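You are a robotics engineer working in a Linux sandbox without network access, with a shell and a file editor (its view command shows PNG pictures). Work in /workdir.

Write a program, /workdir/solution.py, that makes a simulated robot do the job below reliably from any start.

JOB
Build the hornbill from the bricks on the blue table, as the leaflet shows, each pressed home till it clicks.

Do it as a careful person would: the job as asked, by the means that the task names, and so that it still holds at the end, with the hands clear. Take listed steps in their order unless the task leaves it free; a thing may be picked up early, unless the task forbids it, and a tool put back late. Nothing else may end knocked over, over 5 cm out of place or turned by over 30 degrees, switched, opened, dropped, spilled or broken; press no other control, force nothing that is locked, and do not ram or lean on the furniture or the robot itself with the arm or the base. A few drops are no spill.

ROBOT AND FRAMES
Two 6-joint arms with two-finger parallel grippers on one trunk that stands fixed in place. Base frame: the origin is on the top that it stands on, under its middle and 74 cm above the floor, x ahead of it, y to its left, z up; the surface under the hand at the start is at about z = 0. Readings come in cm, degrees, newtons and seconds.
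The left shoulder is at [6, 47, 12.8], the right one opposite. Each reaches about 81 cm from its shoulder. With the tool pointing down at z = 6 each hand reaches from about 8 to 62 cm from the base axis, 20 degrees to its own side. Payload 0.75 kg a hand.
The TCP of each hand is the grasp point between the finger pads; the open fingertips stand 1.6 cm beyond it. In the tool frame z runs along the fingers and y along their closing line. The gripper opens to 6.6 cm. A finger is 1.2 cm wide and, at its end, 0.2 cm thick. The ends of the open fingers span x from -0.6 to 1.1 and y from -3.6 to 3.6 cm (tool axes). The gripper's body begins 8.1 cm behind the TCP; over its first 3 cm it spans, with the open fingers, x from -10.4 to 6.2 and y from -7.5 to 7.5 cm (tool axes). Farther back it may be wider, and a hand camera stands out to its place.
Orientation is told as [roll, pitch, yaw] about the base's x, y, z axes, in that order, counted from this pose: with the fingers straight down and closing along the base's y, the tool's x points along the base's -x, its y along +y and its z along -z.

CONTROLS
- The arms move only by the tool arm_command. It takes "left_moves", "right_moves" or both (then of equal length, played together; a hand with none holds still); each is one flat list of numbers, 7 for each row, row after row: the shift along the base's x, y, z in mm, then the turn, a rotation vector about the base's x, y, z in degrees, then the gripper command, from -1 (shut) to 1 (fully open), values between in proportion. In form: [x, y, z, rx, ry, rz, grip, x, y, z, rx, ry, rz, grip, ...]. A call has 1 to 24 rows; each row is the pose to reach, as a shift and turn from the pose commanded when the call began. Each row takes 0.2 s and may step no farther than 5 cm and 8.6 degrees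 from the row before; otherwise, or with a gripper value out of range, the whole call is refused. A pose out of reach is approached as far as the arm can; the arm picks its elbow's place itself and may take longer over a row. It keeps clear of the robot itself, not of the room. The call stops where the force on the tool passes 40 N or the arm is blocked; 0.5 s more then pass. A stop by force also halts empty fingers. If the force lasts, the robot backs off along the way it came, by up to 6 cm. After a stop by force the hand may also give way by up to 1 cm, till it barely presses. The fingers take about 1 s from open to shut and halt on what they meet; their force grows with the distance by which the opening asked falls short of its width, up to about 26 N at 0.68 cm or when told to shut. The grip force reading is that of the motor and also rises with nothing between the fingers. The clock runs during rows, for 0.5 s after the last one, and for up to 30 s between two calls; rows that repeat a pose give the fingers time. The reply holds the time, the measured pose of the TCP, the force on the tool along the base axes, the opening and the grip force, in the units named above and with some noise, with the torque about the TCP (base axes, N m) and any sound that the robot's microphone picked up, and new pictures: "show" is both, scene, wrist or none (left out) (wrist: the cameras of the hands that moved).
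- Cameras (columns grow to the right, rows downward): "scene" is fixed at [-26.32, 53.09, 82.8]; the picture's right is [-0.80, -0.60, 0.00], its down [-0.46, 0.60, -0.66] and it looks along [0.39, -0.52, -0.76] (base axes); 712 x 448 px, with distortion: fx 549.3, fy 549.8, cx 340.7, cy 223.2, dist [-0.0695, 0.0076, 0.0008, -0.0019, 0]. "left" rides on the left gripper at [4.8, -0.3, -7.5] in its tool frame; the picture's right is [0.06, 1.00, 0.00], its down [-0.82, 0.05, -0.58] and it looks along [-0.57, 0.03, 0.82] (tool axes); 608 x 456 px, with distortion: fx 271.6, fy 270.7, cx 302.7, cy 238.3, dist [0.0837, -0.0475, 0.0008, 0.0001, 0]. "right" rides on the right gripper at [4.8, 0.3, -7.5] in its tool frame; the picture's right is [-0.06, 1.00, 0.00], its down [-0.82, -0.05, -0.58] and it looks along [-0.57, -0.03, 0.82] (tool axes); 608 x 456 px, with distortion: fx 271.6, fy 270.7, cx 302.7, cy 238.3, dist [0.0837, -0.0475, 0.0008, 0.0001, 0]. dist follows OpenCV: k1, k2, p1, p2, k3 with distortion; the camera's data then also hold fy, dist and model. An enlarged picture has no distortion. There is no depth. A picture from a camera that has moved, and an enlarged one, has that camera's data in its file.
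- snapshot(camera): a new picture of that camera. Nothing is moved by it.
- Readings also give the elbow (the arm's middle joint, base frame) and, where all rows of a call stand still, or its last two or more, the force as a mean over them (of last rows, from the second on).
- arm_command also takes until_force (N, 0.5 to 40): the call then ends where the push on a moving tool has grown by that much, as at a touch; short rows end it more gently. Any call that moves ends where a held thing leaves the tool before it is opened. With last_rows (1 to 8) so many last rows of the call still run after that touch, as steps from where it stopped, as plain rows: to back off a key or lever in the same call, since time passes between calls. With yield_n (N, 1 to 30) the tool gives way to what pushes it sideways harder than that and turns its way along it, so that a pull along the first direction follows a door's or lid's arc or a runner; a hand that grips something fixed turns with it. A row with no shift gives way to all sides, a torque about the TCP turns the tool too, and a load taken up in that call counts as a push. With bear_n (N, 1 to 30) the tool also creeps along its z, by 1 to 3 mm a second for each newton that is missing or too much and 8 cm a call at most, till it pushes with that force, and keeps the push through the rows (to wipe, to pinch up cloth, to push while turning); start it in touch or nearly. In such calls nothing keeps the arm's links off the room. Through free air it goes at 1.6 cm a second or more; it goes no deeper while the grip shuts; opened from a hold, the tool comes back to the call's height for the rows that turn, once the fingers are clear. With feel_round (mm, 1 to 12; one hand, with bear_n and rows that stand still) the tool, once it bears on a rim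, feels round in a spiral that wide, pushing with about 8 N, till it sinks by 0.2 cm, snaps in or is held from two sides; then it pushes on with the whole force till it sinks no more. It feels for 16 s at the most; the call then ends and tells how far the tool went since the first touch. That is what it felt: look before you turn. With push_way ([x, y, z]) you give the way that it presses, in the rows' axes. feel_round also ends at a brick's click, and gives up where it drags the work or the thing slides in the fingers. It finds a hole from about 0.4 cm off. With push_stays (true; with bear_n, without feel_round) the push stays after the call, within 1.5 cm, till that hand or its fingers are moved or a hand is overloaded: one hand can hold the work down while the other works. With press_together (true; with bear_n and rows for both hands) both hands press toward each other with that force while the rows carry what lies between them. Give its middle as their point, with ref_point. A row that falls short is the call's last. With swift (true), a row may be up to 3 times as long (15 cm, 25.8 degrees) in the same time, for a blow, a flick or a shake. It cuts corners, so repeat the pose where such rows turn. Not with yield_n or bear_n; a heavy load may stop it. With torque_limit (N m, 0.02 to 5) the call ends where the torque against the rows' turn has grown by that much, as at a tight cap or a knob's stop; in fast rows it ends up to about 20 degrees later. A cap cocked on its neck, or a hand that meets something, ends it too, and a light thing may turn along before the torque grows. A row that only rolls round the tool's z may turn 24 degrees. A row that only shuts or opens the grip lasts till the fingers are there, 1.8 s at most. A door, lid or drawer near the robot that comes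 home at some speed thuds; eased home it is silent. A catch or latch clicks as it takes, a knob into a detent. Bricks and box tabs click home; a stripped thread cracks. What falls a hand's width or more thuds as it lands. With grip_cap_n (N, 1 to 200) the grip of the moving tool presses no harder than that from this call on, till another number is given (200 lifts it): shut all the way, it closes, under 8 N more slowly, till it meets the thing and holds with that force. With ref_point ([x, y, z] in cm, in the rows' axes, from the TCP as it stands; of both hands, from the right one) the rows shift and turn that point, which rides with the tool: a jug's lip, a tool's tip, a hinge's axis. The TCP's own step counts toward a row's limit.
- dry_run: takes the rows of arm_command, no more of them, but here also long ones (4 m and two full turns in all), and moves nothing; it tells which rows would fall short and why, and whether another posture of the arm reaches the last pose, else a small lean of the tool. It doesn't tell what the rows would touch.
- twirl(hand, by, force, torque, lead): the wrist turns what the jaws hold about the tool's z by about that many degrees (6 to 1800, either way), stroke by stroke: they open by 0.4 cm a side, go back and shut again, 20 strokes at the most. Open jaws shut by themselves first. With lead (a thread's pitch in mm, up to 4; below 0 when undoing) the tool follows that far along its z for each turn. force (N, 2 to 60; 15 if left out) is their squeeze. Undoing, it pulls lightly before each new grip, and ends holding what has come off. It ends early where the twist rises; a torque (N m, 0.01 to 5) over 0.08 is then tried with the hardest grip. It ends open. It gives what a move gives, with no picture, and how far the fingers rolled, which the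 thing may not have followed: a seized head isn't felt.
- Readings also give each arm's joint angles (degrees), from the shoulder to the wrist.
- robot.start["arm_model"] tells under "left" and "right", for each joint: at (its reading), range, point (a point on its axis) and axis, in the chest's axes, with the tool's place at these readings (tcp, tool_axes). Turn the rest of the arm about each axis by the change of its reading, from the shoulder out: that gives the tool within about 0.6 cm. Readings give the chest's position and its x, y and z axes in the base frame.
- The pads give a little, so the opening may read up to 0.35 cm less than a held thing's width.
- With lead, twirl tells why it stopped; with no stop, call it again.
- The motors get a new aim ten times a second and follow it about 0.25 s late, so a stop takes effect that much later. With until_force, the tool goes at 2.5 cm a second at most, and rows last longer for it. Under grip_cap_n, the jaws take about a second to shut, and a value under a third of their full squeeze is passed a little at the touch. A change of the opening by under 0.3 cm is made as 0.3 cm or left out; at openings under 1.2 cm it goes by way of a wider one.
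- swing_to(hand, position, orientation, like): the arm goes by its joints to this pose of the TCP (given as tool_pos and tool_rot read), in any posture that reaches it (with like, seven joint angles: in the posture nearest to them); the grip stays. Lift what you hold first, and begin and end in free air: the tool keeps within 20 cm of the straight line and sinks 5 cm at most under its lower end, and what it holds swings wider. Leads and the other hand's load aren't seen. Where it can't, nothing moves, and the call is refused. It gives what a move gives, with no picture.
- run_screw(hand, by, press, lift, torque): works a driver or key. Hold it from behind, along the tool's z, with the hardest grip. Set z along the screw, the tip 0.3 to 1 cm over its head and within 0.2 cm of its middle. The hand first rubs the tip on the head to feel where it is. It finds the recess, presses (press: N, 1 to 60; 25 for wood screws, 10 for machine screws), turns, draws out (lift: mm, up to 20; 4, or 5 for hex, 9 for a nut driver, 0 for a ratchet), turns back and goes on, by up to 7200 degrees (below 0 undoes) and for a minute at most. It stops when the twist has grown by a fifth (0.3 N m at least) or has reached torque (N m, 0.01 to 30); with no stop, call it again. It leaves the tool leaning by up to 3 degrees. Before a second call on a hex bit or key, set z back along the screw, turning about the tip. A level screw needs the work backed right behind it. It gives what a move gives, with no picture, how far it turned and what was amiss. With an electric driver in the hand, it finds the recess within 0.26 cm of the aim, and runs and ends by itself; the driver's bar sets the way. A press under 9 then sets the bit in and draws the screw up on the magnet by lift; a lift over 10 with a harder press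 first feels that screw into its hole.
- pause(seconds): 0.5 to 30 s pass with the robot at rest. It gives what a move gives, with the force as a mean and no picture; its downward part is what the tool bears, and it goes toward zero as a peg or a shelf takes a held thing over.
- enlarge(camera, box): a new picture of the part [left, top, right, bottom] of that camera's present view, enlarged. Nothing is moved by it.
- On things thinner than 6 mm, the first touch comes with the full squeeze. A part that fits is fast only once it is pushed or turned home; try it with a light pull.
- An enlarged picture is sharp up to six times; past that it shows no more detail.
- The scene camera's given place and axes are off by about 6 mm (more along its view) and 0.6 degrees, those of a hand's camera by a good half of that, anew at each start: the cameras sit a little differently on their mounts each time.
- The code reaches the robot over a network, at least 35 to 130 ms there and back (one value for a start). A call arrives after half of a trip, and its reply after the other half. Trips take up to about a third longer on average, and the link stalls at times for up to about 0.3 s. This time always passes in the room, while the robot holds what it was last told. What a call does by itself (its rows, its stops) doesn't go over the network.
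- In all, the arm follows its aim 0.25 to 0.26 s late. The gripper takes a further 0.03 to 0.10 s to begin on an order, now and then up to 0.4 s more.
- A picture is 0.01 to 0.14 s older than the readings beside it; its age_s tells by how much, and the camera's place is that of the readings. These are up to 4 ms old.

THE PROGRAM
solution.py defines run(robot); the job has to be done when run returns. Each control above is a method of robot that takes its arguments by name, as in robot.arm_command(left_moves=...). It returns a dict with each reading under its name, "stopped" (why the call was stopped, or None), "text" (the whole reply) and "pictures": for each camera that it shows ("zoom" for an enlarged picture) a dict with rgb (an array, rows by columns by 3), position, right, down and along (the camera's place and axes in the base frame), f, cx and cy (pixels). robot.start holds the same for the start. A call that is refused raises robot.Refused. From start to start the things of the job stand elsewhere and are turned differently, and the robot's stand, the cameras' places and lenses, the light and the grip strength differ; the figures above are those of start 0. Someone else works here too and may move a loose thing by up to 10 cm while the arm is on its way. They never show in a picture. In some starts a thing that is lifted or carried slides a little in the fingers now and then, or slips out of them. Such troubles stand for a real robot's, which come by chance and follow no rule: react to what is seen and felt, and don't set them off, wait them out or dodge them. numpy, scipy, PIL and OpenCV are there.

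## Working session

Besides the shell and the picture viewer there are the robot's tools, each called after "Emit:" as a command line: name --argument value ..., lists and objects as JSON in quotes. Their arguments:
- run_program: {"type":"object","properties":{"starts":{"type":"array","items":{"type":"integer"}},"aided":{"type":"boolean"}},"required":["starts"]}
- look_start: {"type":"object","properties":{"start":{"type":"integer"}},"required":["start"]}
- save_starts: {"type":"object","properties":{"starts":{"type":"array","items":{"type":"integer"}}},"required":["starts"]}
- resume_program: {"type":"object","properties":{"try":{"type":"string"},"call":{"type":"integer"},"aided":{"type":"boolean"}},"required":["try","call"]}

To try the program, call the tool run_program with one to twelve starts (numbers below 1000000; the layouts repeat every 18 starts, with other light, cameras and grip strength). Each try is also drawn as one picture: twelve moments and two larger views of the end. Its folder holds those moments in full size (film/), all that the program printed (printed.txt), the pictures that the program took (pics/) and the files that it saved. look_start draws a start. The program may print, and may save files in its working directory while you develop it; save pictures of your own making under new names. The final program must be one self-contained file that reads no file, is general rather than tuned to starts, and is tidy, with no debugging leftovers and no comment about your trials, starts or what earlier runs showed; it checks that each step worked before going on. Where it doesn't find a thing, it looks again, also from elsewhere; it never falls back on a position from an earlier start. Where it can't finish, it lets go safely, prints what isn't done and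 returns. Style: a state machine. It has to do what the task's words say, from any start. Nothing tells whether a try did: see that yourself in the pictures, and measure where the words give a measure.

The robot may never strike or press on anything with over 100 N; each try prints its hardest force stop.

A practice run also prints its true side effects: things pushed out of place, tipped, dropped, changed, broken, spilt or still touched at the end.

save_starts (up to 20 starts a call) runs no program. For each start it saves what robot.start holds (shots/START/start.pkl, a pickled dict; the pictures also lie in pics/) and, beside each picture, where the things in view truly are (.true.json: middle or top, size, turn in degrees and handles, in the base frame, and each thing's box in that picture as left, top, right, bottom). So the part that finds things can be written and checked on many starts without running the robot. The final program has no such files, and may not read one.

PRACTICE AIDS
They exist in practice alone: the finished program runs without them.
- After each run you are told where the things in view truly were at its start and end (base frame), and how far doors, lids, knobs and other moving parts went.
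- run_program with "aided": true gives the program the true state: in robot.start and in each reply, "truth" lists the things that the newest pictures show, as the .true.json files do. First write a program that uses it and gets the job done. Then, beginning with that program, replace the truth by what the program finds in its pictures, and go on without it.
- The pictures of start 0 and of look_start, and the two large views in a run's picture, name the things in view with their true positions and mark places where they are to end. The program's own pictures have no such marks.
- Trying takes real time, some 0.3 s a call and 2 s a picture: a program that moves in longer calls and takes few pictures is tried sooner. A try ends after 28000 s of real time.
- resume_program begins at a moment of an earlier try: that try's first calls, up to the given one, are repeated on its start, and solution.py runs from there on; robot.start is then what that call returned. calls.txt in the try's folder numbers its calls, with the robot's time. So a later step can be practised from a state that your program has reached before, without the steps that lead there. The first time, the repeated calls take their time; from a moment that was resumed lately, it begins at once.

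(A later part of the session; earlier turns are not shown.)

```bash
cd /workdir && cat src/f_job.py
```

```text
# ----------------------------------------------------------------------------
# The job, as a state machine: each state is a method that returns the next one
# ----------------------------------------------------------------------------

COLOURS = ("brown", "white", "black", "yellow", "red")
STATIONS = [(45, 22, 0), (70, 38, 0), (25, 38, 0), (95, 30, 160), (0, 22, 0), (45, 30, 160), (48, 46, 0), (0, 38, 0)]
STUD_TOP = 0.40           # a brick's height over its seat when it stands on the studs
SEATED = 0.13             # the most that it may seem to have when it is home
PUSHES, TAMPS = (10, 15, 20, 25, 29, 32, 35, 38), (30, 35, 38, 50)              # newtons, one after the other
LIGHT_PUSH = 6.0          # keeps a brick down while the fingers open
MOST_STATES, MOST_ROUNDS, MOST_STROKES, MOST_TAMPS = 90, 3, 12, 3                # for each step


def pair_up(blobs, things, limit=6.0):
    """Which blob shows which known thing: the nearest pairs first, each used once."""
    pairs = sorted(((thing.distance_to(blob.point), i, j) for i, blob in enumerate(blobs)
                    for j, thing in enumerate(things) if thing.kind.colour == blob.colour))
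    found = {}
    for distance, i, j in pairs:
        if distance < limit and things[j] not in found and blobs[i] not in found.values():
            found[things[j]] = blobs[i]
    return found


def nearest_twin(kind, place, like):
    return min((place @ twin for twin in kind.twins()), key=lambda twin: norm(turn_vector(inverse(like) @ twin)))


class Builder:
    def __init__(self, robot):
        self.robot = robot
        self.arms = [Arm(robot, side) for side in ("left", "right")]
        self.eyes = {arm: Camera(robot, arm.side, arm) for arm in self.arms}
        self.scene = Camera(robot, "scene")
        self.table = Table(self.arms)
        self.arm = self.arms[0]            # the arm at work; the other one is parked
        self.brick, self.grip = None, None     # the brick in question, and where to grip it
        self.hold = None                   # that brick's pose in the grip's frame while it is held
        self.miss = None                   # its pose in the frame of its seat
        self.mirages = []                  # things that a close look didn't bear out
        self.surveyed, self.trouble = False, None
        self.begin_step()

    def begin_step(self):
        self.states, self.rounds, self.tamps = 0, 0, 0
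        self.stations = []                 # places still to look from
        self.taboo = []                    # spots not to use again
        self.stud_top = STUD_TOP           # as it seems in the pictures of this seat
        self.table.refused = []
        for arm in self.arms:
            arm.clicks = 0

    def run(self):
        state = self.prepare
        while state is not None:
            note("state", state.__name__, self.arm.side, self.table.built)  # dev
            self.states += 1
            try:
                state = state()
            except (Halted, self.robot.Refused) as halt:
                note("HALT", halt)  # dev
                state = self.recover
            if self.hold is not None and self.arm.gap < 1.5:
                state = self.dropped
            if self.states > MOST_STATES:
                state, self.trouble = None, f"the {self.step.kind.name} took too many tries"
        self.leave()

    @property
    def step(self):
        return STEPS[min(self.table.built, len(STEPS) - 1)]

    # -- Moving ---------------------------------------------------------------

    def travel(self, goal, opening=None):
        load = () if self.hold is None else carry(self.hold, self.brick.kind.hull[::3])
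        self.arm.go(goal, self.table.way(self.arm, goal, load), opening=opening)

    @staticmethod
    def station(arm, inward, distance, wrist=0, height=28):
        return arm.pose_of((-np.sign(arm.shoulder[1]) * inward, distance, height, wrist, 0, 0))

    def park(self):
        spot = self.station(self.arm, -40, 21)
        if norm(spot[:3, 3] - self.arm.pose[:3, 3]) > 3:
            self.travel(spot)

    def work_with(self, arm):
        if arm is not self.arm:
            self.park()
            self.arm = arm

    def lower(self, grip):
        """Bring the held brick down till the table bears it, let go of it and draw back."""
        arm, brick, camera = self.arm, self.brick, self.eyes[self.arm]
        self.travel(raised(grip, max(2.5, CARRY_HEIGHT - grip[2, 3])))
        self.measure_hold(camera.look(camera.WORK_BOX))
        grip = raised(grip, setting_down(brick.kind, self.hold)[1][2, 3] - grip[2, 3])
        arm.go(raised(grip, 1.2), stride=1.2)
        arm.believe()
        for depth in (0.3, 0.8, 1.3, 1.8) if brick.kind.upright is brick.kind else (-0.1,):
            arm.follow(arm.path([arm.stance(arm.aim), arm.stance(raised(grip, -depth))], 0.4))
            note("  down", arm.pose[2, 3] - arm.aim[2, 3], arm.force)  # dev
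            if arm.pose[2, 3] - arm.aim[2, 3] > 0.3:
                arm.ease()
                break
        self.table.bricks.append(standing(brick.kind, arm.pose @ self.hold))
        opening, self.hold = opening_for(brick.kind, inverse(self.hold)), None
        arm.set_fingers(opening)
        arm.go(raised(backed(arm.pose, 3.5), 1.5), stride=1.2)

    def push_home(self, height, pushes, is_done):
        """Push straight down on a brick that stands so high over its seat, harder and harder till that is done."""
        arm, force = self.arm, 0.0
        home = raised(arm.pose, -height)
        for most in pushes:
            arm.push(home, force, most)
            force, height = most, arm.pose[2, 3] - home[2, 3]
            note("  push", most, arm.force, height, "click" * self.has_clicked())  # dev
            if is_done(force, height):
                break
        arm.push(raised(home, max(height, 0)), force, min(force, LIGHT_PUSH))

    def draw_nearer(self):
        """Slide the model in by the brick that is still held, if the steps to come are hard to reach."""
        model = self.table.model
        tops = np.array([model.place @ step.seat @ pose(FINGERS_DOWN, (step.kind.grip, 0, GRIP_HEIGHT + HOVER))
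                         for step in STEPS[self.table.built:]])
        nearest = max(self.arms, key=lambda arm: arm.spare_reach(tops))
        lack, before = SPARE_REACH + 2.0 - nearest.spare_reach(tops), self.arm.pose
        if lack > 0.7:
            note("  NEARER", lack)  # dev
            shift = min(lack, 3.5) * unit((nearest.shoulder - model.place[:3, 3]) * (1, 1, 0))
            self.arm.go(pose(pos=shift) @ before, stride=0.4)
            model.place = pose(pos=(*step_between(before, self.arm.pose)[:2], 0)) @ model.place

    def has_clicked(self):
        return sum(arm.clicks for arm in self.arms) > 0

    # -- Looking --------------------------------------------------------------

    def look(self, camera, box=None, for_model=False):
        """A new picture without the held brick and, unless it is wanted, without the model."""
        view = camera.look(box)
        if self.hold is not None and camera.arm is self.arm:
            view.valid &= ~outline_mask(view, [self.brick.kind.hull], camera.mount @ self.hold)
        if not for_model:
            self.mask_model(view)
        return view

    def mask_model(self, view):
        model = self.table.model
        if model and model.kind.steps:
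            hulls = [step.hull + 0.5 * unit(step.hull - step.hull.mean(0)) for step in model.kind.steps]
            view.valid &= ~outline_mask(view, hulls, inverse(view.pose) @ model.place)

    def screens(self, view):
        """The model's bricks, as they stand before a camera."""
        model = self.table.model
        return [(solid, inverse(view.pose) @ model.place @ seat) for solid, seat in model.kind.parts[1:]]

    def examine(self, camera, blob, view=None):
        """The kind and place of what a blob shows, from an enlarged picture; None if it is no part."""
        is_model, model = blob.colour == "green", self.table.model
        if view is None or not blob.whole:
            view = self.look(camera, camera.box_round(blob.point, 11.0 if is_model else 5.5), is_model)
            blobs = [other for other in find_blobs(view, [blob.colour]) if norm(other.point - blob.point) < 4]
            if not blobs:
                return None
            blob = min(blobs, key=lambda other: norm(other.point - blob.point))
        kinds = [MODELS[self.table.built]] if is_model else [kind for kind in BRICKS if kind.colour == blob.colour]
        found = identify(view, blob, kinds, [(model.kind, inverse(view.pose) @ model.place)] if is_model and model else ())
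        if self.surveyed and not is_model and found[0] < 0.74:
            tipped = identify(view, blob, [tipped for kind in kinds for tipped in kind.tipped()])
            found = tipped if tipped[0] > max(found[0] + 0.03, 0.66) else found
        score, kind, place = found
        note("seen", camera.name, kind.name, turn_vector(kind.rest), score, (view.pose @ place)[:3, 3], yaw_of(view.pose @ place), angle_between((view.pose @ place)[:3, 2], UP))  # dev
        place = view.pose @ place
        return (kind, place) if score > 0.45 and (camera is self.scene or abs(place[2, 3]) < 3) else None

    def take_stock(self, camera):
        """Add to what is known all that this camera shows."""
        table, view = self.table, self.look(camera, for_model=True)
        for colours in (["green"] * (table.model is None), COLOURS):
            if colours is COLOURS:
                self.mask_model(view)
            blobs = find_blobs(view, colours)
            known = pair_up(blobs, table.bricks).values()
            for blob in blobs:
                if blob in known or pair_up([blob], self.mirages, 2.0) or (blob.colour == "green" and table.model):
                    continue
                found = self.examine(camera, blob)
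                if found:
                    eye, middle = view.pose[:3, 3], carry(found[1], found[0].middle)
                    spot = eye + (middle - eye) * (eye[2] - found[0].middle[2]) / (eye[2] - middle[2])
                    thing = Thing(found[0], flat_pose(*spot[:2], yaw_of(found[1])), camera if camera.arm is None else None)
                    if blob.colour == "green":
                        table.model = thing
                    else:
                        table.bricks.append(thing)

    def locate(self, thing):
        """Find a thing with the hand's camera, where it is thought to be or near by, and measure it."""
        camera, is_model = self.eyes[self.arm], thing is self.table.model
        for box in (camera.box_round(thing.place[:3, 3], thing.kind.radius + 3.5), None):
            view = self.look(camera, box, is_model)
            blobs = find_blobs(view, [thing.kind.colour])
            pairs = pair_up(blobs, [thing] if is_model else self.table.bricks)
            strange = [blob for blob in blobs if blob not in pairs.values()]
            for blob in [pairs[thing]] if thing in pairs else strange:
                found = self.examine(camera, blob, view if box else None)
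                if found:
                    self.learn(thing, *found)
                    return True
        return False

    def learn(self, thing, kind, place):
        """Take over a close look's result; it also tells how far off the arm and the scene camera are."""
        arm, table = self.arm, self.table
        in_grip = inverse(arm.pose) @ nearest_twin(kind, place, thing.place)
        if kind.upright is kind:
            arm.level_by(place)
        place = arm.pose @ in_grip
        shift = step_between(thing.place, place)
        note("learn", kind.name, shift[[0, 1, 5]], "lean", arm.lean_error, arm.rise_error)  # dev
        if thing.seen_by is self.scene and norm(shift[:2]) < 3.5 and abs(shift[5]) < 8:
            move = pose(pos=(*shift[:2], 0))
            self.scene.first.pose = move @ self.scene.first.pose
            table.leaflet = None if table.leaflet is None else move @ table.leaflet
            for other in table.bricks + [table.model]:
                if other and other.seen_by is self.scene:
                    other.place = move @ other.place
        thing.kind, thing.place, thing.seen_by = kind, place, arm
        if thing is not table.model:
            table.bricks = [other for other in table.bricks if other is thing
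                            or other.kind.colour != kind.colour or other.distance_to(place[:3, 3]) > 2.5]

    def sight(self, thing, view, width, screens=()):
        """A thing's place by a close picture, if it is still within width of where it was."""
        support, place = track(view, thing.kind.parts, inverse(view.pose) @ thing.place, width, screens=screens)
        shift = step_between(thing.place, view.pose @ place)
        note("  sight", support, shift)  # dev
        is_near = norm(shift[:2]) < 1.2 * width and norm(shift[3:]) < 10
        return view.pose @ place if is_near and support > (0.45 if norm(shift[:3]) < 0.3 else 0.55) else None

    def measure_hold(self, view):
        """Find the held brick between the fingers; it may have slid or turned there."""
        mount, screens, results = self.eyes[self.arm].mount, self.screens(view), []
        for pitch in (0, -15, 15, -30, 30):
            guess = mount @ pose(turn([0, pitch, 0])) @ self.hold
            support, place = track(view, self.brick.kind.parts, guess, 0.9, (0.6, 0.6, 0.6, 5, 5, 5), screens)
            change = step_between(self.hold, inverse(mount) @ place)
            results.append((support - 0.004 * norm(change[3:]), support, inverse(mount) @ place))
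            if support > 0.75 or (support > 0.55 and norm(change[:3]) < 0.15 and norm(change[3:]) < 2):
                break
        _, support, hold = max(results, key=lambda result: result[0])
        note("  hold", support, step_between(self.hold, hold), inverse(hold)[:3, 3])  # dev
        if support > 0.5:
            self.hold = hold
        return support > 0.5

    def measure_miss(self):
        """See in one picture both the held brick and the model, and so the brick's pose over its seat."""
        camera, model, place = self.eyes[self.arm], self.table.model, None
        view = camera.look(camera.WORK_BOX)
        if self.measure_hold(view):
            place = self.sight(model, view, 0.65, [(self.brick.kind.solid, camera.mount @ self.hold)])
        model.place = model.place if place is None else place
        self.miss = inverse(model.place @ self.step.seat) @ self.arm.pose @ self.hold
        note("  MISS", 10 * self.miss[:3, 3], turn_vector(self.miss), "F", self.arm.force, "lag", 10 * step_between(self.arm.aim, self.arm.pose)[:3])  # dev
        return place is not None

    def measure_seat(self):
        """See the brick, which has been let go, on the model; and so its pose over its seat."""
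        camera, model, step = self.eyes[self.arm], self.table.model, self.step
        view = camera.look(camera.WORK_BOX)
< truncated lines 279-348 >
...se None

    # -- The states -----------------------------------------------------------

    def prepare(self):
        """Draw both arms back, set up their cameras and find the leaflet."""
        for arm in self.arms:
            bearing, distance, height, wrist = arm.stance(arm.pose)[:4]
            arm.go(self.station(arm, -40, 21), [np.array([bearing, min(distance, 38), max(height, 24), wrist, 0, 0]),
                                                np.array([bearing, 24, 28, 0, 0, 0])], opening=FULL_GAP)
        for arm in self.arms:
            self.arm = arm
            for inward in (0, 30):
                if self.eyes[arm].calibrate():
                    break
                arm.go(self.station(arm, inward, 24))
            self.park()
        self.find_leaflet(self.scene)
        return self.survey

    def survey(self):
        """Look for what is missing: with the scene camera, then with the hands from place to place."""
        self.park()
        self.take_stock(self.scene)
        while not self.is_all_found() and (self.stations or self.plan_round()):
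            arm, spot = self.stations.pop(0)
            if self.table.strain(arm, [spot], FULL_GAP, self.table.obstacles()) < 1:
                self.work_with(arm)
                self.travel(spot, FULL_GAP)
                for camera in (self.scene, self.eyes[arm]):
                    if self.table.leaflet is None:
                        self.find_leaflet(camera)
                    self.take_stock(camera)
            self.surveyed |= not self.stations
        self.surveyed = True
        if self.table.model and self.candidates():
            return self.choose
        self.trouble = f"the {self.step.kind.name if self.table.model else 'base plate'} wasn't found"
        return None

    def choose(self):
        """Decide which brick to take next, with which arm, and how."""
        table = self.table
        if table.built == len(STEPS):
            return None
        if self.hold is not None:
            return self.deliver
        wanted = self.candidates()
        if not wanted or not table.model:
            table.bricks = [brick for brick in table.bricks if brick.kind.colour != self.step.kind.colour]
            return self.survey

        def least_cost(brick, built):
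            return min([cost for cost, _, _ in table.pickings(brick, built=built)] + [99])

        near = [brick for brick in table.bricks if brick not in wanted and brick.distance_to(table.model.place[:, 3]) < 17]
        walled_in = [brick for brick in near if least_cost(brick, table.built + 1) > max(3, least_cost(brick, table.built) + 2)]
        in_the_way = [brick for brick in table.bricks if brick not in wanted
                      and min(brick.distance_to(other.place[:, 3]) for other in wanted) < 7]
        for bricks in (walled_in, wanted, in_the_way):
            options = [(cost + 0.3 * (arm is not self.arm) + 0.5 * 2 ** brick.visits * (arm is not brick.seen_by), brick, arm, grip)
                       for brick in bricks
                       for cost, arm, grip in table.pickings(brick, self.step if brick.kind is self.step.kind else None)]
            for cost, brick, arm, grip in sorted(options, key=lambda option: option[0])[:60]:
                self.work_with(arm)
                here, there = arm.stance(arm.pose), arm.stance(grip)
                legs = [here, *(np.r_[end[0], 30, 16, end[3:]] for end in (here, there)), arm.stance(backed(grip, LOOK_BACK)), there]
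                if arm.can_take(arm.path(legs, 15, 60)):
                    note("plan", brick.kind.name, arm.side, cost, there, "WALLED" * (bricks is walled_in), "INWAY" * (bricks is in_the_way), "TIPPED" * (brick.kind.upright is not brick.kind))  # dev
                    self.brick, self.grip = brick, grip
                    if table.model.seen_by is not arm and self.seating_hold(brick.kind, inverse(grip) @ brick.place) is not None:
                        return self.view_model
                    return self.grasp if brick.seen_by is arm else self.approach
        doubtful = [brick for brick in wanted if brick.seen_by not in self.arms]
        if doubtful or table.refused:
            self.mirages += [] if table.refused else doubtful
            table.bricks, table.refused = [brick for brick in table.bricks if brick not in doubtful], []
            return self.survey
        self.trouble = f"the {self.step.kind.name} can't be reached"
        return None

    def view_model(self):
        """Look at the whole model from above, with the hand turned as it will be at the seat."""
        arm, table, model = self.arm, self.table, self.table.model
        hold = self.seating_hold(self.brick.kind, inverse(self.grip) @ self.brick.place)
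        seat = model.place @ self.step.seat @ inverse(hold)
        across, spots = turn([0, 0, arm.bearing(seat)])[:, 1], []
        for lean, ahead, height in product((0, 10, 20), (3, 1.5, 4.5), (16, 14, 12)):
            spot = pose(turn(-lean * across) @ seat[:3, :3], model.place[:3, 3]) @ pose(pos=(ahead, 0, -height))
            cost = 0.12 * lean + 0.3 * abs(ahead - 3) + 0.3 * (16 - height)
            spots.append((cost + table.strain(arm, [spot], FULL_GAP, table.obstacles()), spot))
        cost, spot = min(spots, key=lambda option: option[0])
        if cost == np.inf:
            table.refused.append((arm, seat))
            return self.choose
        self.travel(spot, FULL_GAP)
        if self.locate(model):
            return self.choose
        table.model = None
        return self.survey

    def approach(self):
        """Go over the brick and see where exactly it is."""
        brick = self.brick
        brick.visits += 1
        self.travel(backed(self.grip, LOOK_BACK), opening_for(brick.kind, inverse(brick.place) @ self.grip))
        if self.locate(brick):
            return self.choose
        self.table.bricks.remove(brick)
        if any(mirage.distance_to(brick.place[:, 3]) < 3 for mirage in self.taboo):
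            self.mirages.append(brick)
        self.taboo.append(brick)
        return self.survey

    def grasp(self):
        """Go down round the brick by sight, shut the fingers and lift it."""
        arm, brick, camera = self.arm, self.brick, self.eyes[self.arm]
        on_brick = inverse(brick.place) @ self.grip
        self.travel(backed(self.grip, AIM_BACK), opening_for(brick.kind, on_brick))
        for attempt in range(5):
            view = camera.look(camera.WORK_BOX)
            place = self.sight(brick, view, 1.5, self.screens(view))
            if place is None:
                brick.seen_by = None
                arm.go(backed(arm.pose, 3))
                return self.choose
            self.learn(brick, brick.kind, place)
            goal = brick.place @ on_brick
            off = carry(inverse(goal), arm.pose[:3, 3])
            note("  off", off)  # dev
            if attempt == 4 or np.abs(off * (1, 0.5, 1)).max() < 0.16 + 0.03 * attempt:
                break
            if attempt == 0:
                arm.go(goal, [arm.stance(backed(goal, max(-off[2], 0)))] * int(norm(off[:2]) > 0.4), stride=0.7)
            else:
                arm.believe(0.7)
                arm.stroke(goal)
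        arm.set_fingers(0)
        hold = squared(brick.kind, inverse(arm.pose) @ brick.place)
        note("  gap", arm.gap)  # dev
        if abs(np.ptp(carry(hold, brick.kind.hull)[:, 1]) - 0.2 - arm.gap) > 0.5:
            arm.set_fingers(opening_for(brick.kind, on_brick))
            arm.go(backed(arm.pose, 4))
            brick.seen_by = None
            return self.choose
        self.hold = hold
        self.table.bricks.remove(brick)
        arm.rise(max(2.5, CARRY_HEIGHT - arm.pose[2, 3]), stride=1.5)
        self.measure_hold(camera.look(camera.WORK_BOX))
        return self.deliver

    def deliver(self):
        """Decide whether the held brick goes onto its seat, or first back onto the table."""
        hold = self.seating_hold(self.brick.kind, self.hold)
        if hold is None or self.table.model.seen_by is not self.arm:
            return self.put_down
        self.hold = hold
        return self.fit_on

    def put_down(self):
        """Put the held brick down, upright, where it can be taken well."""
        self.taboo.append(self.brick)
        grip = self.table.resting_grip(self.arm, self.brick.kind, self.hold, self.taboo)
        if grip is None:
            self.trouble = f"there is no room to put the {self.brick.kind.name} down"
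            return None
        self.taboo.append(Thing(self.brick.kind, grip))
        self.lower(grip)
        return self.choose

    def fit_on(self):
        """Bring the brick over its seat and set it onto the studs, stroke by stroke, by sight."""
        arm, model, step = self.arm, self.table.model, self.step

        def grip_for(along, height):
            return model.place @ step.seat @ pose(pos=(along * step.beside, 0, height)) @ inverse(self.hold)

        if norm(arm.pose[:3, 3] - grip_for(0, 0)[:3, 3]) > 1.5:
            self.travel(grip_for(0.8, HOVER))
        landed, clear = False, 0.6
        for stroke in range(MOST_STROKES):
            before = model.place
            seen = self.measure_miss()
            aside, height = norm(self.miss[:2, 3]), self.miss[2, 3]
            if height < self.stud_top - 0.035 and (aside < 0.15 or self.has_clicked()):
                return self.press
            if not seen or not list(holds_for(step, self.hold)):
                break
            if landed and height < STUD_TOP + 0.06 and aside < 0.05:
                return self.press
            if stroke == 0 and height > 2:
                self.learn(model, model.kind, model.place)
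            if stroke and height > 1.45 and step.beside and self.miss[0, 3] < 0.1:     # it stands on its neighbour
                clear += 0.3
            elif landed and height < STUD_TOP + 0.06:
                dragged = step_between(before, model.place) * (1, 1, 0, 0, 0, 0)
                arm.believe((0.6 if aside < 0.3 else 1.0) * np.array([1, 1, 0, 1, 1, 1]), dragged * (norm(dragged) < 0.3))
            else:
                arm.believe(np.array([1, 1, height > STUD_TOP + 0.06, 1, 1, 1]))
            away = model.place[:3, :3] @ step.seat[:3, 0] * clear * step.beside
            landed = height < 1.45
            if landed:
                arm.stroke(grip_for(-0.06, STUD_TOP + 0.1), away, 0.3)
            else:
                arm.stroke(grip_for(clear, STUD_TOP + 0.5), away)
        arm.rise(max(0.5, grip_for(0, HOVER)[2, 3] - arm.pose[2, 3]), stride=1.2)
        if not seen:
            model.seen_by = None
        return self.put_down

    def press(self):
        """Press the held brick down over the studs, unless it turns out to stand on them."""
        def is_done(force, height):
            on_studs = force >= 15 and height > STUD_TOP - (0.1 if force >= 25 else 0.04)
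            return height < SEATED or on_studs or norm(self.arm.force) > 35

        self.push_home(self.miss[2, 3], PUSHES, is_done)
        self.measure_miss()
        if self.has_clicked() or self.miss[2, 3] < STUD_TOP - 0.11:
            return self.release
        self.stud_top = min(self.stud_top, self.miss[2, 3])
        return self.fit_on

    def release(self):
        """Let go and draw back; if the model has come up with the brick, first set it down."""
        arm = self.arm
        if self.miss[2, 3] < SEATED:
            self.draw_nearer()
        lifted = (arm.pose @ self.hold @ inverse(self.step.seat))[2, 3]
        if lifted > 0.6:
            arm.rise(-lifted, stride=0.6)
        self.hold = None
        arm.set_fingers(5.0)
        arm.rise(3.2, stride=1.0)
        return self.inspect

    def inspect(self):
        """Check by ear and eye that the brick sits home."""
        table, clicked = self.table, self.has_clicked()
        seen = self.measure_seat()
        if not seen:
            self.arm.rise(3)
            seen = self.measure_seat()
        if seen and not clicked and norm(self.miss[:2, 3]) > 0.15:
            return self.dropped
        is_low = not seen or self.miss[2, 3] < SEATED
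        if self.tamps < (1 if clicked and is_low else MOST_TAMPS):
            return self.tamp
        if not clicked and not (seen and is_low):
            self.tamps = 0
            return self.dropped
        table.built += 1
        table.model.kind, table.model.seen_by = MODELS[table.built], self.arm if seen else None
        self.begin_step()
        return self.choose

    def tamp(self):
        """Press the brick home with the tips of the shut fingers."""
        arm, step, self.tamps = self.arm, self.step, self.tamps + 1
        top = carry(self.table.model.place @ step.seat, (step.kind.grip, 0, BRICK_H + STUD_H + max(self.miss[2, 3], 0)))
        goal = pose(turn_onto(arm.pose[:3, 2], -UP) @ arm.pose[:3, :3], top)
        arm.go(raised(goal, 2.5))
        arm.set_fingers(0)
        arm.go(raised(goal, 1.0), stride=0.5)
        arm.believe()
        arm.stroke(goal, depth=0.6)
        try:
            self.push_home(np.clip(self.miss[2, 3], 0, 0.3), TAMPS, lambda *_: self.has_clicked())
        except Halted:
            arm.ease()
        arm.go(raised(goal, 1.7), stride=1.0)
        arm.set_fingers(5.0)
        return self.inspect

    def dropped(self):
        """The brick has left the fingers: open them and look for it."""
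        arm, self.hold = self.arm, None
        arm.set_fingers(FULL_GAP)
        seat = (self.table.model.place @ self.step.seat)[:3, 3]
        if norm((seat - arm.pose[:3, 3])[:2]) < 4:
            arm.rise(max(0.5, seat[2] + 6 - arm.pose[2, 3]))
            self.search_seat()
        if not self.is_all_found():
            arm.rise(max(2.0, 15 - arm.pose[2, 3]))
            self.take_stock(self.eyes[arm])
        return self.choose if self.is_all_found() else self.survey

    def recover(self):
        """After a move that ended early, get clear and decide anew."""
        arm = self.arm
        arm.set_fingers(arm.opening)
        if self.hold is not None:
            return self.release if self.has_clicked() else self.choose
        arm.rise(3)
        if self.brick:
            self.brick.seen_by = None
        return self.choose if self.surveyed else self.prepare

    def leave(self):
        """Put down what is held, take the hands away and tell how it stands."""
        try:
            if self.hold is not None:
                grip = self.table.resting_grip(self.arm, self.brick.kind, self.hold, [])
                self.lower(self.grip if grip is None else grip)
            self.park()
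        except (Halted, self.robot.Refused) as halt:
            print("The hand couldn't get clear:", halt)
        if self.table.built == len(STEPS):
            print("The hornbill is built.")
        else:
            print(f"Not done: {self.trouble}. Still to go on:", ", ".join(step.kind.name for step in STEPS[self.table.built:]))


def run(robot):
    Builder(robot).run()
```

```bash
cd /workdir && sed -n 270,352p src/f_job.py
```

```text
        model.place = model.place if place is None else place
        self.miss = inverse(model.place @ self.step.seat) @ self.arm.pose @ self.hold
        note("  MISS", 10 * self.miss[:3, 3], turn_vector(self.miss), "F", self.arm.force, "lag", 10 * step_between(self.arm.aim, self.arm.pose)[:3])  # dev
        return place is not None

    def measure_seat(self):
        """See the brick, which has been let go, on the model; and so its pose over its seat."""
        camera, model, step = self.eyes[self.arm], self.table.model, self.step
        view = camera.look(camera.WORK_BOX)
        whole = self.sight(Thing(MODELS[self.table.built + 1], model.place), view, 0.65)
        if whole is None:
            return False
        whole = inverse(view.pose) @ whole
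        brick, support = fit_edges(view, step.kind.parts, whole @ step.seat, (0.1, 0.1, 0.3, 1, 1, 1), (8, 5, 3, 2),
                                   [(solid, whole @ seat) for solid, seat in model.kind.parts[1:]])
        rest = fit_edges(view, model.kind.parts, whole, (0.2, 0.2, 0.2, 1, 1, 1), (6, 3, 2), [(step.kind.solid, brick)])[0]
        if support.mean() > 0.5:
            model.place, self.miss = view.pose @ whole, inverse(rest @ step.seat) @ brick
        note("  HOME", support.mean(), 10 * self.miss[:3, 3], turn_vector(self.miss), self.has_clicked())  # dev
        return support.mean() > 0.5

    def search_seat(self):
        """Look whether the brick has fallen onto the model near its seat, and how it lies there."""
        camera, model, step = self.eyes[self.arm], self.table.model, self.step
        view = camera.look(camera.box_round(carry(model.place @ step.seat, step.kind.middle), 6.0))
        place, results = self.sight(model, view, 1.0), []
        model.place = model.place if place is None else place
        screens, seat = self.screens(view), inverse(view.pose) @ model.place @ step.seat
        for pitch, yaw in product((0, -14, 14), (0, -20, 20)):
            guess = seat @ pose(turn([0, pitch, yaw]), STUD_TOP * UP)
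            support, place = track(view, step.kind.parts, guess, 1.8, (1, 1, 0.5, 8, 8, 12), screens)
            free, whole = (len(visible_edges(view, step.kind.parts, place, each)[0]) for each in (screens, ()))
            results.append((support * min(1, 1.2 * free / max(whole, 1)), view.pose @ place))
        score, place = max(results, key=lambda result: result[0])
        note("  ON SEAT", score, 10 * (inverse(model.place @ step.seat) @ place)[:3, 3], turn_vector(inverse(model.place @ step.seat) @ place))  # dev
        if score > 0.58:
            self.table.bricks.append(Thing(step.kind, place, self.arm))

    def find_leaflet(self, camera):
        view = camera.look()
        if camera is self.scene:           # the first picture fills in what the dark arms hide now
            first, now = (cv2.GaussianBlur(each.rgb.mean(2), (0, 0), 1.5) for each in (camera.first, view))
            view.rgb = np.where((first > 1.6 * now)[..., None], camera.first.rgb, view.rgb)
        score, place = find_leaflet(view)
        note("leaflet", score, place[:2, 3], yaw_of(place))  # dev
        if score > 2.4:
            self.table.leaflet = place

    # -- Deciding -------------------------------------------------------------

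    def is_all_found(self):
        """Whether the model and all bricks are known; after the first survey, those of the next one's colour."""
        colours = [brick.kind.colour for brick in self.table.bricks]
        needed = [step.kind.colour for step in STEPS[self.table.built:]]
        return self.table.model and all(colours.count(colour) >= needed.count(colour)
                                        for colour in (needed[:1] if self.surveyed else needed))

    def plan_round(self):
        """Lay out one more round of places to look from, unlike the last; False if there have been enough."""
        if self.rounds == MOST_ROUNDS:
            return False
        arms, shift = sorted(self.arms, key=lambda arm: arm is not self.arm), self.rounds
        self.stations = [(arm, self.station(arm, inward + 11 * shift, distance + 3 * shift, wrist - 50 * shift, 24))
                         for half in (STATIONS[:3], STATIONS[3:]) for arm in arms for inward, distance, wrist in half]
        self.rounds, self.mirages = self.rounds + 1, [] if self.rounds else self.mirages
        return True

    def candidates(self):
        """The bricks for the next step or, failing that, those that a close look may show to be."""
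        kind, bricks = self.step.kind, self.table.bricks
        return [brick for brick in bricks if brick.kind.upright is kind] or \
               [brick for brick in bricks if brick.kind.colour == kind.colour and brick.seen_by not in self.arms]

    def seating_hold(self, kind, hold):
        """The hold with which a brick can go straight onto its seat; None if it is better put down first."""
        if kind is not self.step.kind:
            return None
        strain, twin = self.table.seating(self.arm, self.step, hold)
        return twin if strain < self.table.easiest_seating(self.step)[0] + DETOUR + 0.5 else None

    # -- The states -----------------------------------------------------------

    def prepare(self):
```

```bash
cd /workdir && cat src/a_geom.py src/b_fit.py
```

```text
import copy
from functools import cache
from itertools import product

import cv2
import numpy as np
from scipy.spatial.transform import Rotation

# ----------------------------------------------------------------------------
# Poses (4 x 4 matrices, centimetres, degrees)
# ----------------------------------------------------------------------------

UP = np.array([0.0, 0.0, 1.0])
FINGERS_DOWN = np.diag([-1.0, 1.0, -1.0])


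def pose(rot=None, pos=(0, 0, 0)):
    out = np.eye(4)
    if rot is not None:
        out[:3, :3] = rot
    out[:3, 3] = pos
    return out


def turn(vector):
    return Rotation.from_rotvec(np.asarray(vector, float), degrees=True).as_matrix()


def turn_vector(rot):
    return Rotation.from_matrix(rot[:3, :3]).as_rotvec(degrees=True)


def flat_pose(x, y, yaw, z=0.0):
    return pose(turn([0, 0, yaw]), (x, y, z))


def inverse(a):
    return pose(a[:3, :3].T, -a[:3, :3].T @ a[:3, 3])


def carry(a, points):
    return np.asarray(points, float) @ a[:3, :3].T + a[:3, 3]


def yaw_of(a):
    return float(np.degrees(np.arctan2(a[1, 0], a[0, 0])))


def wrap(angle):
    return (angle + 180.0) % 360.0 - 180.0


def norm(vector):
    return float(np.linalg.norm(vector))


def unit(vector):
    vector = np.asarray(vector, float)
    return vector / np.maximum(np.linalg.norm(vector, axis=-1, keepdims=True), 1e-9)


def angle_between(a, b):
    return float(np.degrees(np.arccos(np.clip(unit(a) @ unit(b), -1, 1))))


def turn_onto(a, b):
    """The least rotation that takes direction a to direction b."""
    return turn(unit(np.cross(a, b)) * angle_between(a, b))


# ----------------------------------------------------------------------------
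# The bricks
# ----------------------------------------------------------------------------

PITCH, BRICK_H, PLATE_H, LIP_H = 1.6, 1.92, 0.64, 0.66
STUD_R, HOLE_R, STUD_H, PLAY = 0.462, 0.296, 0.42, 0.02
WALL, TUBE_R, BORE_R = 0.28, 0.64, 0.46


class Solid:
    """A convex side profile (x, z) drawn out along y, with hollow studs on top and tubes below."""

    def __init__(self, profile, half_width, studs=(), tubes=(), step=0.16):
        profile = np.array(profile, float)
        self.studs = np.array(studs, float).reshape(-1, 2)
        self.top = profile[:, 1].max()
        self.half = np.array([np.abs(profile[:, 0]).max(), half_width])
        self.corners = np.array([(x, y, z) for x, z in profile for y in (-half_width, half_width)])
        normals, offsets, lines = [(0, 1, 0), (0, -1, 0)], [half_width] * 2, []
        for (x0, z0), (x1, z1) in zip(profile, np.roll(profile, -1, axis=0)):
            normals.append(unit([z1 - z0, 0, x0 - x1]))
            offsets.append(normals[-1] @ (x0, 0, z0))
            lines.append(((x0, -half_width, z0), (x0, half_width, z0)))
            lines += [((x0, y, z0), (x1, y, z1)) for y in (-half_width, half_width)]
        self.normals, self.offsets = np.array(normals, float), np.array(offsets)
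        if len(tubes):
            inner = np.array([(1, 1, 0), (1, -1, 0), (-1, -1, 0), (-1, 1, 0)]) * np.r_[self.half - WALL, 0]
            lines += zip(inner, np.roll(inner, 1, axis=0))
        points, tangents = [], []
        for a, b in np.array(lines):
            count = max(1, round(norm(b - a) / step))
            points.append(a + np.outer((np.arange(count) + 0.5) / count, b - a))
            tangents.append(np.tile(unit(b - a), (count, 1)))
        rims = [(x, y, self.top + z, radius) for x, y in self.studs
                for radius, z in ((STUD_R, STUD_H), (HOLE_R, STUD_H), (STUD_R, 0.0))]
        for x, y, z, radius in rims + [(x, 0, 0, radius) for x in tubes for radius in (TUBE_R, BORE_R)]:
            a = np.linspace(0, 2 * np.pi, round(2 * np.pi * radius / step), endpoint=False)
            points.append(np.c_[x + radius * np.cos(a), y + radius * np.sin(a), 0 * a + z])
            tangents.append(np.c_[-np.sin(a), np.cos(a), 0 * a])
        self.points, self.tangents = np.concatenate(points), np.concatenate(tangents)
        self.hull = np.concatenate([self.corners] + [rim[::2] for rim in points[len(lines):][:len(rims):3]])

    def distance(self, points):
        """How far points (in this solid's frame) lie outside it and its studs, at the least."""
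        studs = STUD_H * (self.normals[:, 2] > 0.99) * (len(self.studs) > 0)
        return (points @ self.normals.T - self.offsets - studs).max(-1)

    def hides(self, points, eye, grow=-0.012):
        """Which points (in this solid's frame) it hides from the eye."""
        rays = eye - points
        room = self.offsets + grow - points @ self.normals.T
        rate = rays @ self.normals.T
        rate[np.abs(rate) < 1e-9] = 1e-9
        t = room / rate
        hidden = np.where(rate < 0, t, 0).max(1).clip(0) < np.where(rate > 0, t, 1).min(1).clip(None, 1)
        if len(self.studs):
            rise = np.where(np.abs(rays[:, 2]) < 1e-9, 1e-9, rays[:, 2])
            ends = (np.array([[self.top], [self.top + STUD_H + grow]]) - points[:, 2]) / rise
            t0, t1 = ends.min(0).clip(0), ends.max(0).clip(None, 1)
            pick = np.flatnonzero((t0 < t1) & ~hidden)
            flat = rays[pick, None, :2]
            away = self.studs[None] - points[pick, None, :2]
            t = (away * flat).sum(2) / np.maximum((flat ** 2).sum(2), 1e-9)
            t = np.clip(t, t0[pick, None], t1[pick, None])
            hidden[pick] = (((away - t[..., None] * flat) ** 2).sum(2) < (STUD_R + grow) ** 2).any(1)
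        return hidden


def brick_solid(long, wide=2, height=BRICK_H, sloped=False, underside=False):
    """Its origin is the middle of its foot; a slope falls toward +x from one row of studs."""
    x, y = long * PITCH / 2 - PLAY, wide * PITCH / 2 - PLAY
    top = [(x, LIP_H), (PITCH - x, height)] if sloped else [(x, height)]
    studs = [((i - (long - 1) / 2) * PITCH, (j - (wide - 1) / 2) * PITCH)
             for i in range(1 if sloped else long) for j in range(wide)]
    tubes = [(i - long / 2) * PITCH for i in range(1, long) if underside]
    return Solid([(-x, 0), (x, 0), *top, (-x, height)], y, studs, tubes)


# ----------------------------------------------------------------------------
# Pictures, and fitting the edges of known solids to them
# ----------------------------------------------------------------------------

class View:
    """A picture freed of distortion, with the camera's pose as the robot reads it."""

    def __init__(self, picture):
        self.rgb = np.ascontiguousarray(picture["rgb"], np.uint8)
        self.height, self.width = self.rgb.shape[:2]
        self.f = np.array([picture["f"], picture.get("fy", picture["f"])], float)
        self.c = np.array([picture["cx"], picture["cy"]], float)
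        self.valid = np.ones(self.rgb.shape[:2], bool)
        if np.any(picture.get("dist", 0)):
            lens = np.array([[self.f[0], 0, self.c[0]], [0, self.f[1], self.c[1]], [0, 0, 1]])
            u, v = cv2.initUndistortRectifyMap(lens, np.array(picture["dist"], float), None, lens,
                                               (self.width, self.height), cv2.CV_32FC1)
            self.rgb = cv2.remap(self.rgb, u, v, cv2.INTER_CUBIC, borderMode=cv2.BORDER_REPLICATE)
            self.valid = (u >= 0) & (v >= 0) & (u <= self.width - 1) & (v <= self.height - 1)
        axes = np.array([picture["right"], picture["down"], picture["along"]], float).T
        self.pose = pose(Rotation.from_matrix(axes).as_matrix(), picture["position"])
        self._slopes = None

    def pixels(self, points):
        """Points in the camera's frame to pixels."""
        return points[..., :2] / np.maximum(points[..., 2:], 1e-3) * self.f + self.c

    def rays(self, pixels):
        flat = (np.asarray(pixels, float) - self.c) / self.f
        return np.concatenate([flat, np.ones_like(flat[..., :1])], -1)

    def inside(self, pixels, margin=0):
        return ((pixels >= margin) & (pixels <= np.array([self.width, self.height]) - 1 - margin)).all(-1)

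    def lookup(self, image, pixels):
        u = np.clip(np.rint(pixels[..., 0]), 0, self.width - 1).astype(int)
        v = np.clip(np.rint(pixels[..., 1]), 0, self.height - 1).astype(int)
        return image[v, u]

    def slopes(self):
        """The colour gradient as three planes (xx, xy, yy), in units of the picture's grain."""
        if self._slopes is None:
            tone = np.sqrt(cv2.GaussianBlur(self.rgb.astype(np.float32), (0, 0), 0.8) + 12)
            grey = tone.mean(2, keepdims=True)
            tone = np.concatenate([grey, 0.6 * (tone - grey)], 2)
            gx, gy = cv2.Scharr(tone, -1, 1, 0), cv2.Scharr(tone, -1, 0, 1)
            planes = np.dstack([(gx * gx).sum(2), (gx * gy).sum(2), (gy * gy).sum(2)])
            self._slopes = planes / max(np.percentile(planes[::3, ::3, 0] + planes[::3, ::3, 2], 45), 0.05)
        return self._slopes

    def edge_strength(self, pixels, normals):
        """How strong an edge with these normals is at these pixels (rows share a normal)."""
        s = cv2.remap(self.slopes(), pixels.astype(np.float32), None, cv2.INTER_LINEAR)
        nx, ny = normals[:, :1], normals[:, 1:]
        across = s[..., 0] * nx * nx + 2 * s[..., 1] * nx * ny + s[..., 2] * ny * ny
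        whole = s[..., 0] + s[..., 2] + 1e-6
        return np.sqrt(across.clip(0)) * (across / whole).clip(0, 1) ** 3


def visible_edges(view, parts, place, screens=()):
    """Edge points and tangents (in the body's frame) that show when it lies at place.

    parts and screens list (solid, pose): parts in the body's frame, screens in the camera's.
    """
    points = np.concatenate([carry(at, solid.points) for solid, at in parts])
    tangents = np.concatenate([solid.tangents @ at[:3, :3].T for solid, at in parts])
    seen = carry(place, points)
    pixels = view.pixels(seen)
    end_on = np.abs((unit(seen) * (tangents @ place[:3, :3].T)).sum(1)) > 0.95
    keep = (seen[:, 2] > 1) & ~end_on & view.inside(pixels, 3) & view.lookup(view.valid, pixels)
    blockers = [(solid, place @ at, -0.012) for solid, at in parts] + [(s, at, 0.06) for s, at in screens]
    for solid, at, grow in blockers:
        back = inverse(at)
        keep[keep] = ~solid.hides(carry(back, seen[keep]), back[:3, 3], grow)
    return points[keep], tangents[keep]


def edge_pixels(view, place, points, tangents):
    """Pixels, normals, and how each moves along its normal with the body's shift and turn."""
    seen = carry(place, points)
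    pixels = view.pixels(seen)
    along = unit(view.pixels(seen + 0.01 * tangents @ place[:3, :3].T) - pixels)
    normals = np.c_[-along[:, 1], along[:, 0]]
    scaled = normals * view.f / seen[:, 2:]
    pull = np.c_[scaled, -(scaled * seen[:, :2]).sum(1) / seen[:, 2]] @ place[:3, :3]
    return pixels, normals, np.c_[pull, np.radians(np.cross(points, pull))]


def edge_support(view, place, points, tangents):
    """For each edge point, from 0 to 1, whether the picture has an edge right there."""
    if not len(points):
        return np.zeros(0)
    pixels, normals, _ = edge_pixels(view, place, points, tangents)
    offsets = np.array([-2.5, -0.8, 0, 0.8, 2.5])
    strength = view.edge_strength(pixels[:, None] + offsets[:, None] * normals[:, None], normals)
    here = strength[:, 1:4].max(1)
    ridge = (here / (strength[:, [0, 4]].max(1) + 1e-6)).clip(0, 1.2) / 1.2
    return here ** 2 / (here ** 2 + 2.5 ** 2) * ridge ** 2


def fit_edges(view, parts, place, slack, reach=(8, 4, 2.5), screens=()):
    """Refine a body's pose in the camera's frame.

    slack tells how far it may be from place: three shifts (cm) and three turns (degrees) in
    its own axes. reach lists the search widths in pixels. Gives the pose and the edges' support.
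    """
    anchor = place
    stiffness = np.diag(1 / np.square(np.asarray(slack, float)))
    for width in reach:
        points, tangents = visible_edges(view, parts, place, screens)
        if len(points) < 12:
            return place, np.zeros(1)
        pixels, normals, rates = edge_pixels(view, place, points, tangents)
        offsets = np.arange(-np.ceil(1.6 * width) - 1, np.ceil(1.6 * width) + 1.1, 0.5)
        strength = view.edge_strength(pixels[:, None] + offsets[:, None] * normals[:, None], normals)
        before, here, after = strength[:, :-2], strength[:, 1:-1], strength[:, 2:]
        weight = np.where((here > before) & (here >= after), here ** 2 / (here ** 2 + 3.0 ** 2), 0)
        spots = offsets[1:-1] + 0.25 * (after - before) / np.maximum(2 * here - before - after, 1e-6)
        best = np.argsort(-weight, axis=1)[:, :8]
        weight, spots = np.take_along_axis(weight, best, 1), np.take_along_axis(spots, best, 1)
        off = inverse(anchor) @ place
        off = np.r_[off[:3, 3], turn_vector(off)]
        step = np.zeros(6)
        for sigma in np.geomspace(0.6 * width, max(0.7, 0.2 * width), 10):
            misses = spots - (rates @ step)[:, None]
            votes = weight * np.exp(-0.5 * (misses / sigma) ** 2)
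            total = votes.sum(1)
            miss = (votes * misses).sum(1) / (total + 1e-9)
            trust = total / (total + 0.25) / (6 * sigma ** 2)
            normal = (rates.T * trust) @ rates + stiffness
            step += np.linalg.solve(normal, rates.T @ (trust * miss) - stiffness @ (off + step))
        place = place @ pose(turn(step[3:]), step[:3])
    return place, edge_support(view, place, points, tangents)


def slide_search(view, parts, place, width, screens=(), count=1):
    """Poses to which the body comes when its edges slide over the picture to where they fit."""
    points, tangents = visible_edges(view, parts, place, screens)
    if len(points) < 12:
        return []
    every = max(1, len(points) // 260)
    pixels, normals, _ = edge_pixels(view, place, points[::every], tangents[::every])
    stride = max(1.5, width / 20)
    line = np.arange(-width, width + 0.1, stride)
    shifts = np.stack(np.meshgrid(line, line), -1).reshape(-1, 2)
    strength = view.edge_strength(pixels[:, None] + shifts[None], normals)
    score = (strength ** 2 / (strength ** 2 + 3.0 ** 2)).mean(0).reshape(len(line), -1).astype(np.float32)
    peaks = np.flatnonzero(score >= cv2.dilate(score, np.ones((5, 5))))
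    peaks = peaks[np.argsort(-score.ravel()[peaks])[:count]]
    middle = carry(place, points.mean(0))
    moves = [view.rays(view.pixels(middle) + shifts[k]) * middle[2] - middle for k in peaks]
    return [(float(score.ravel()[k]), pose(pos=move) @ place) for k, move in zip(peaks, moves)]
```

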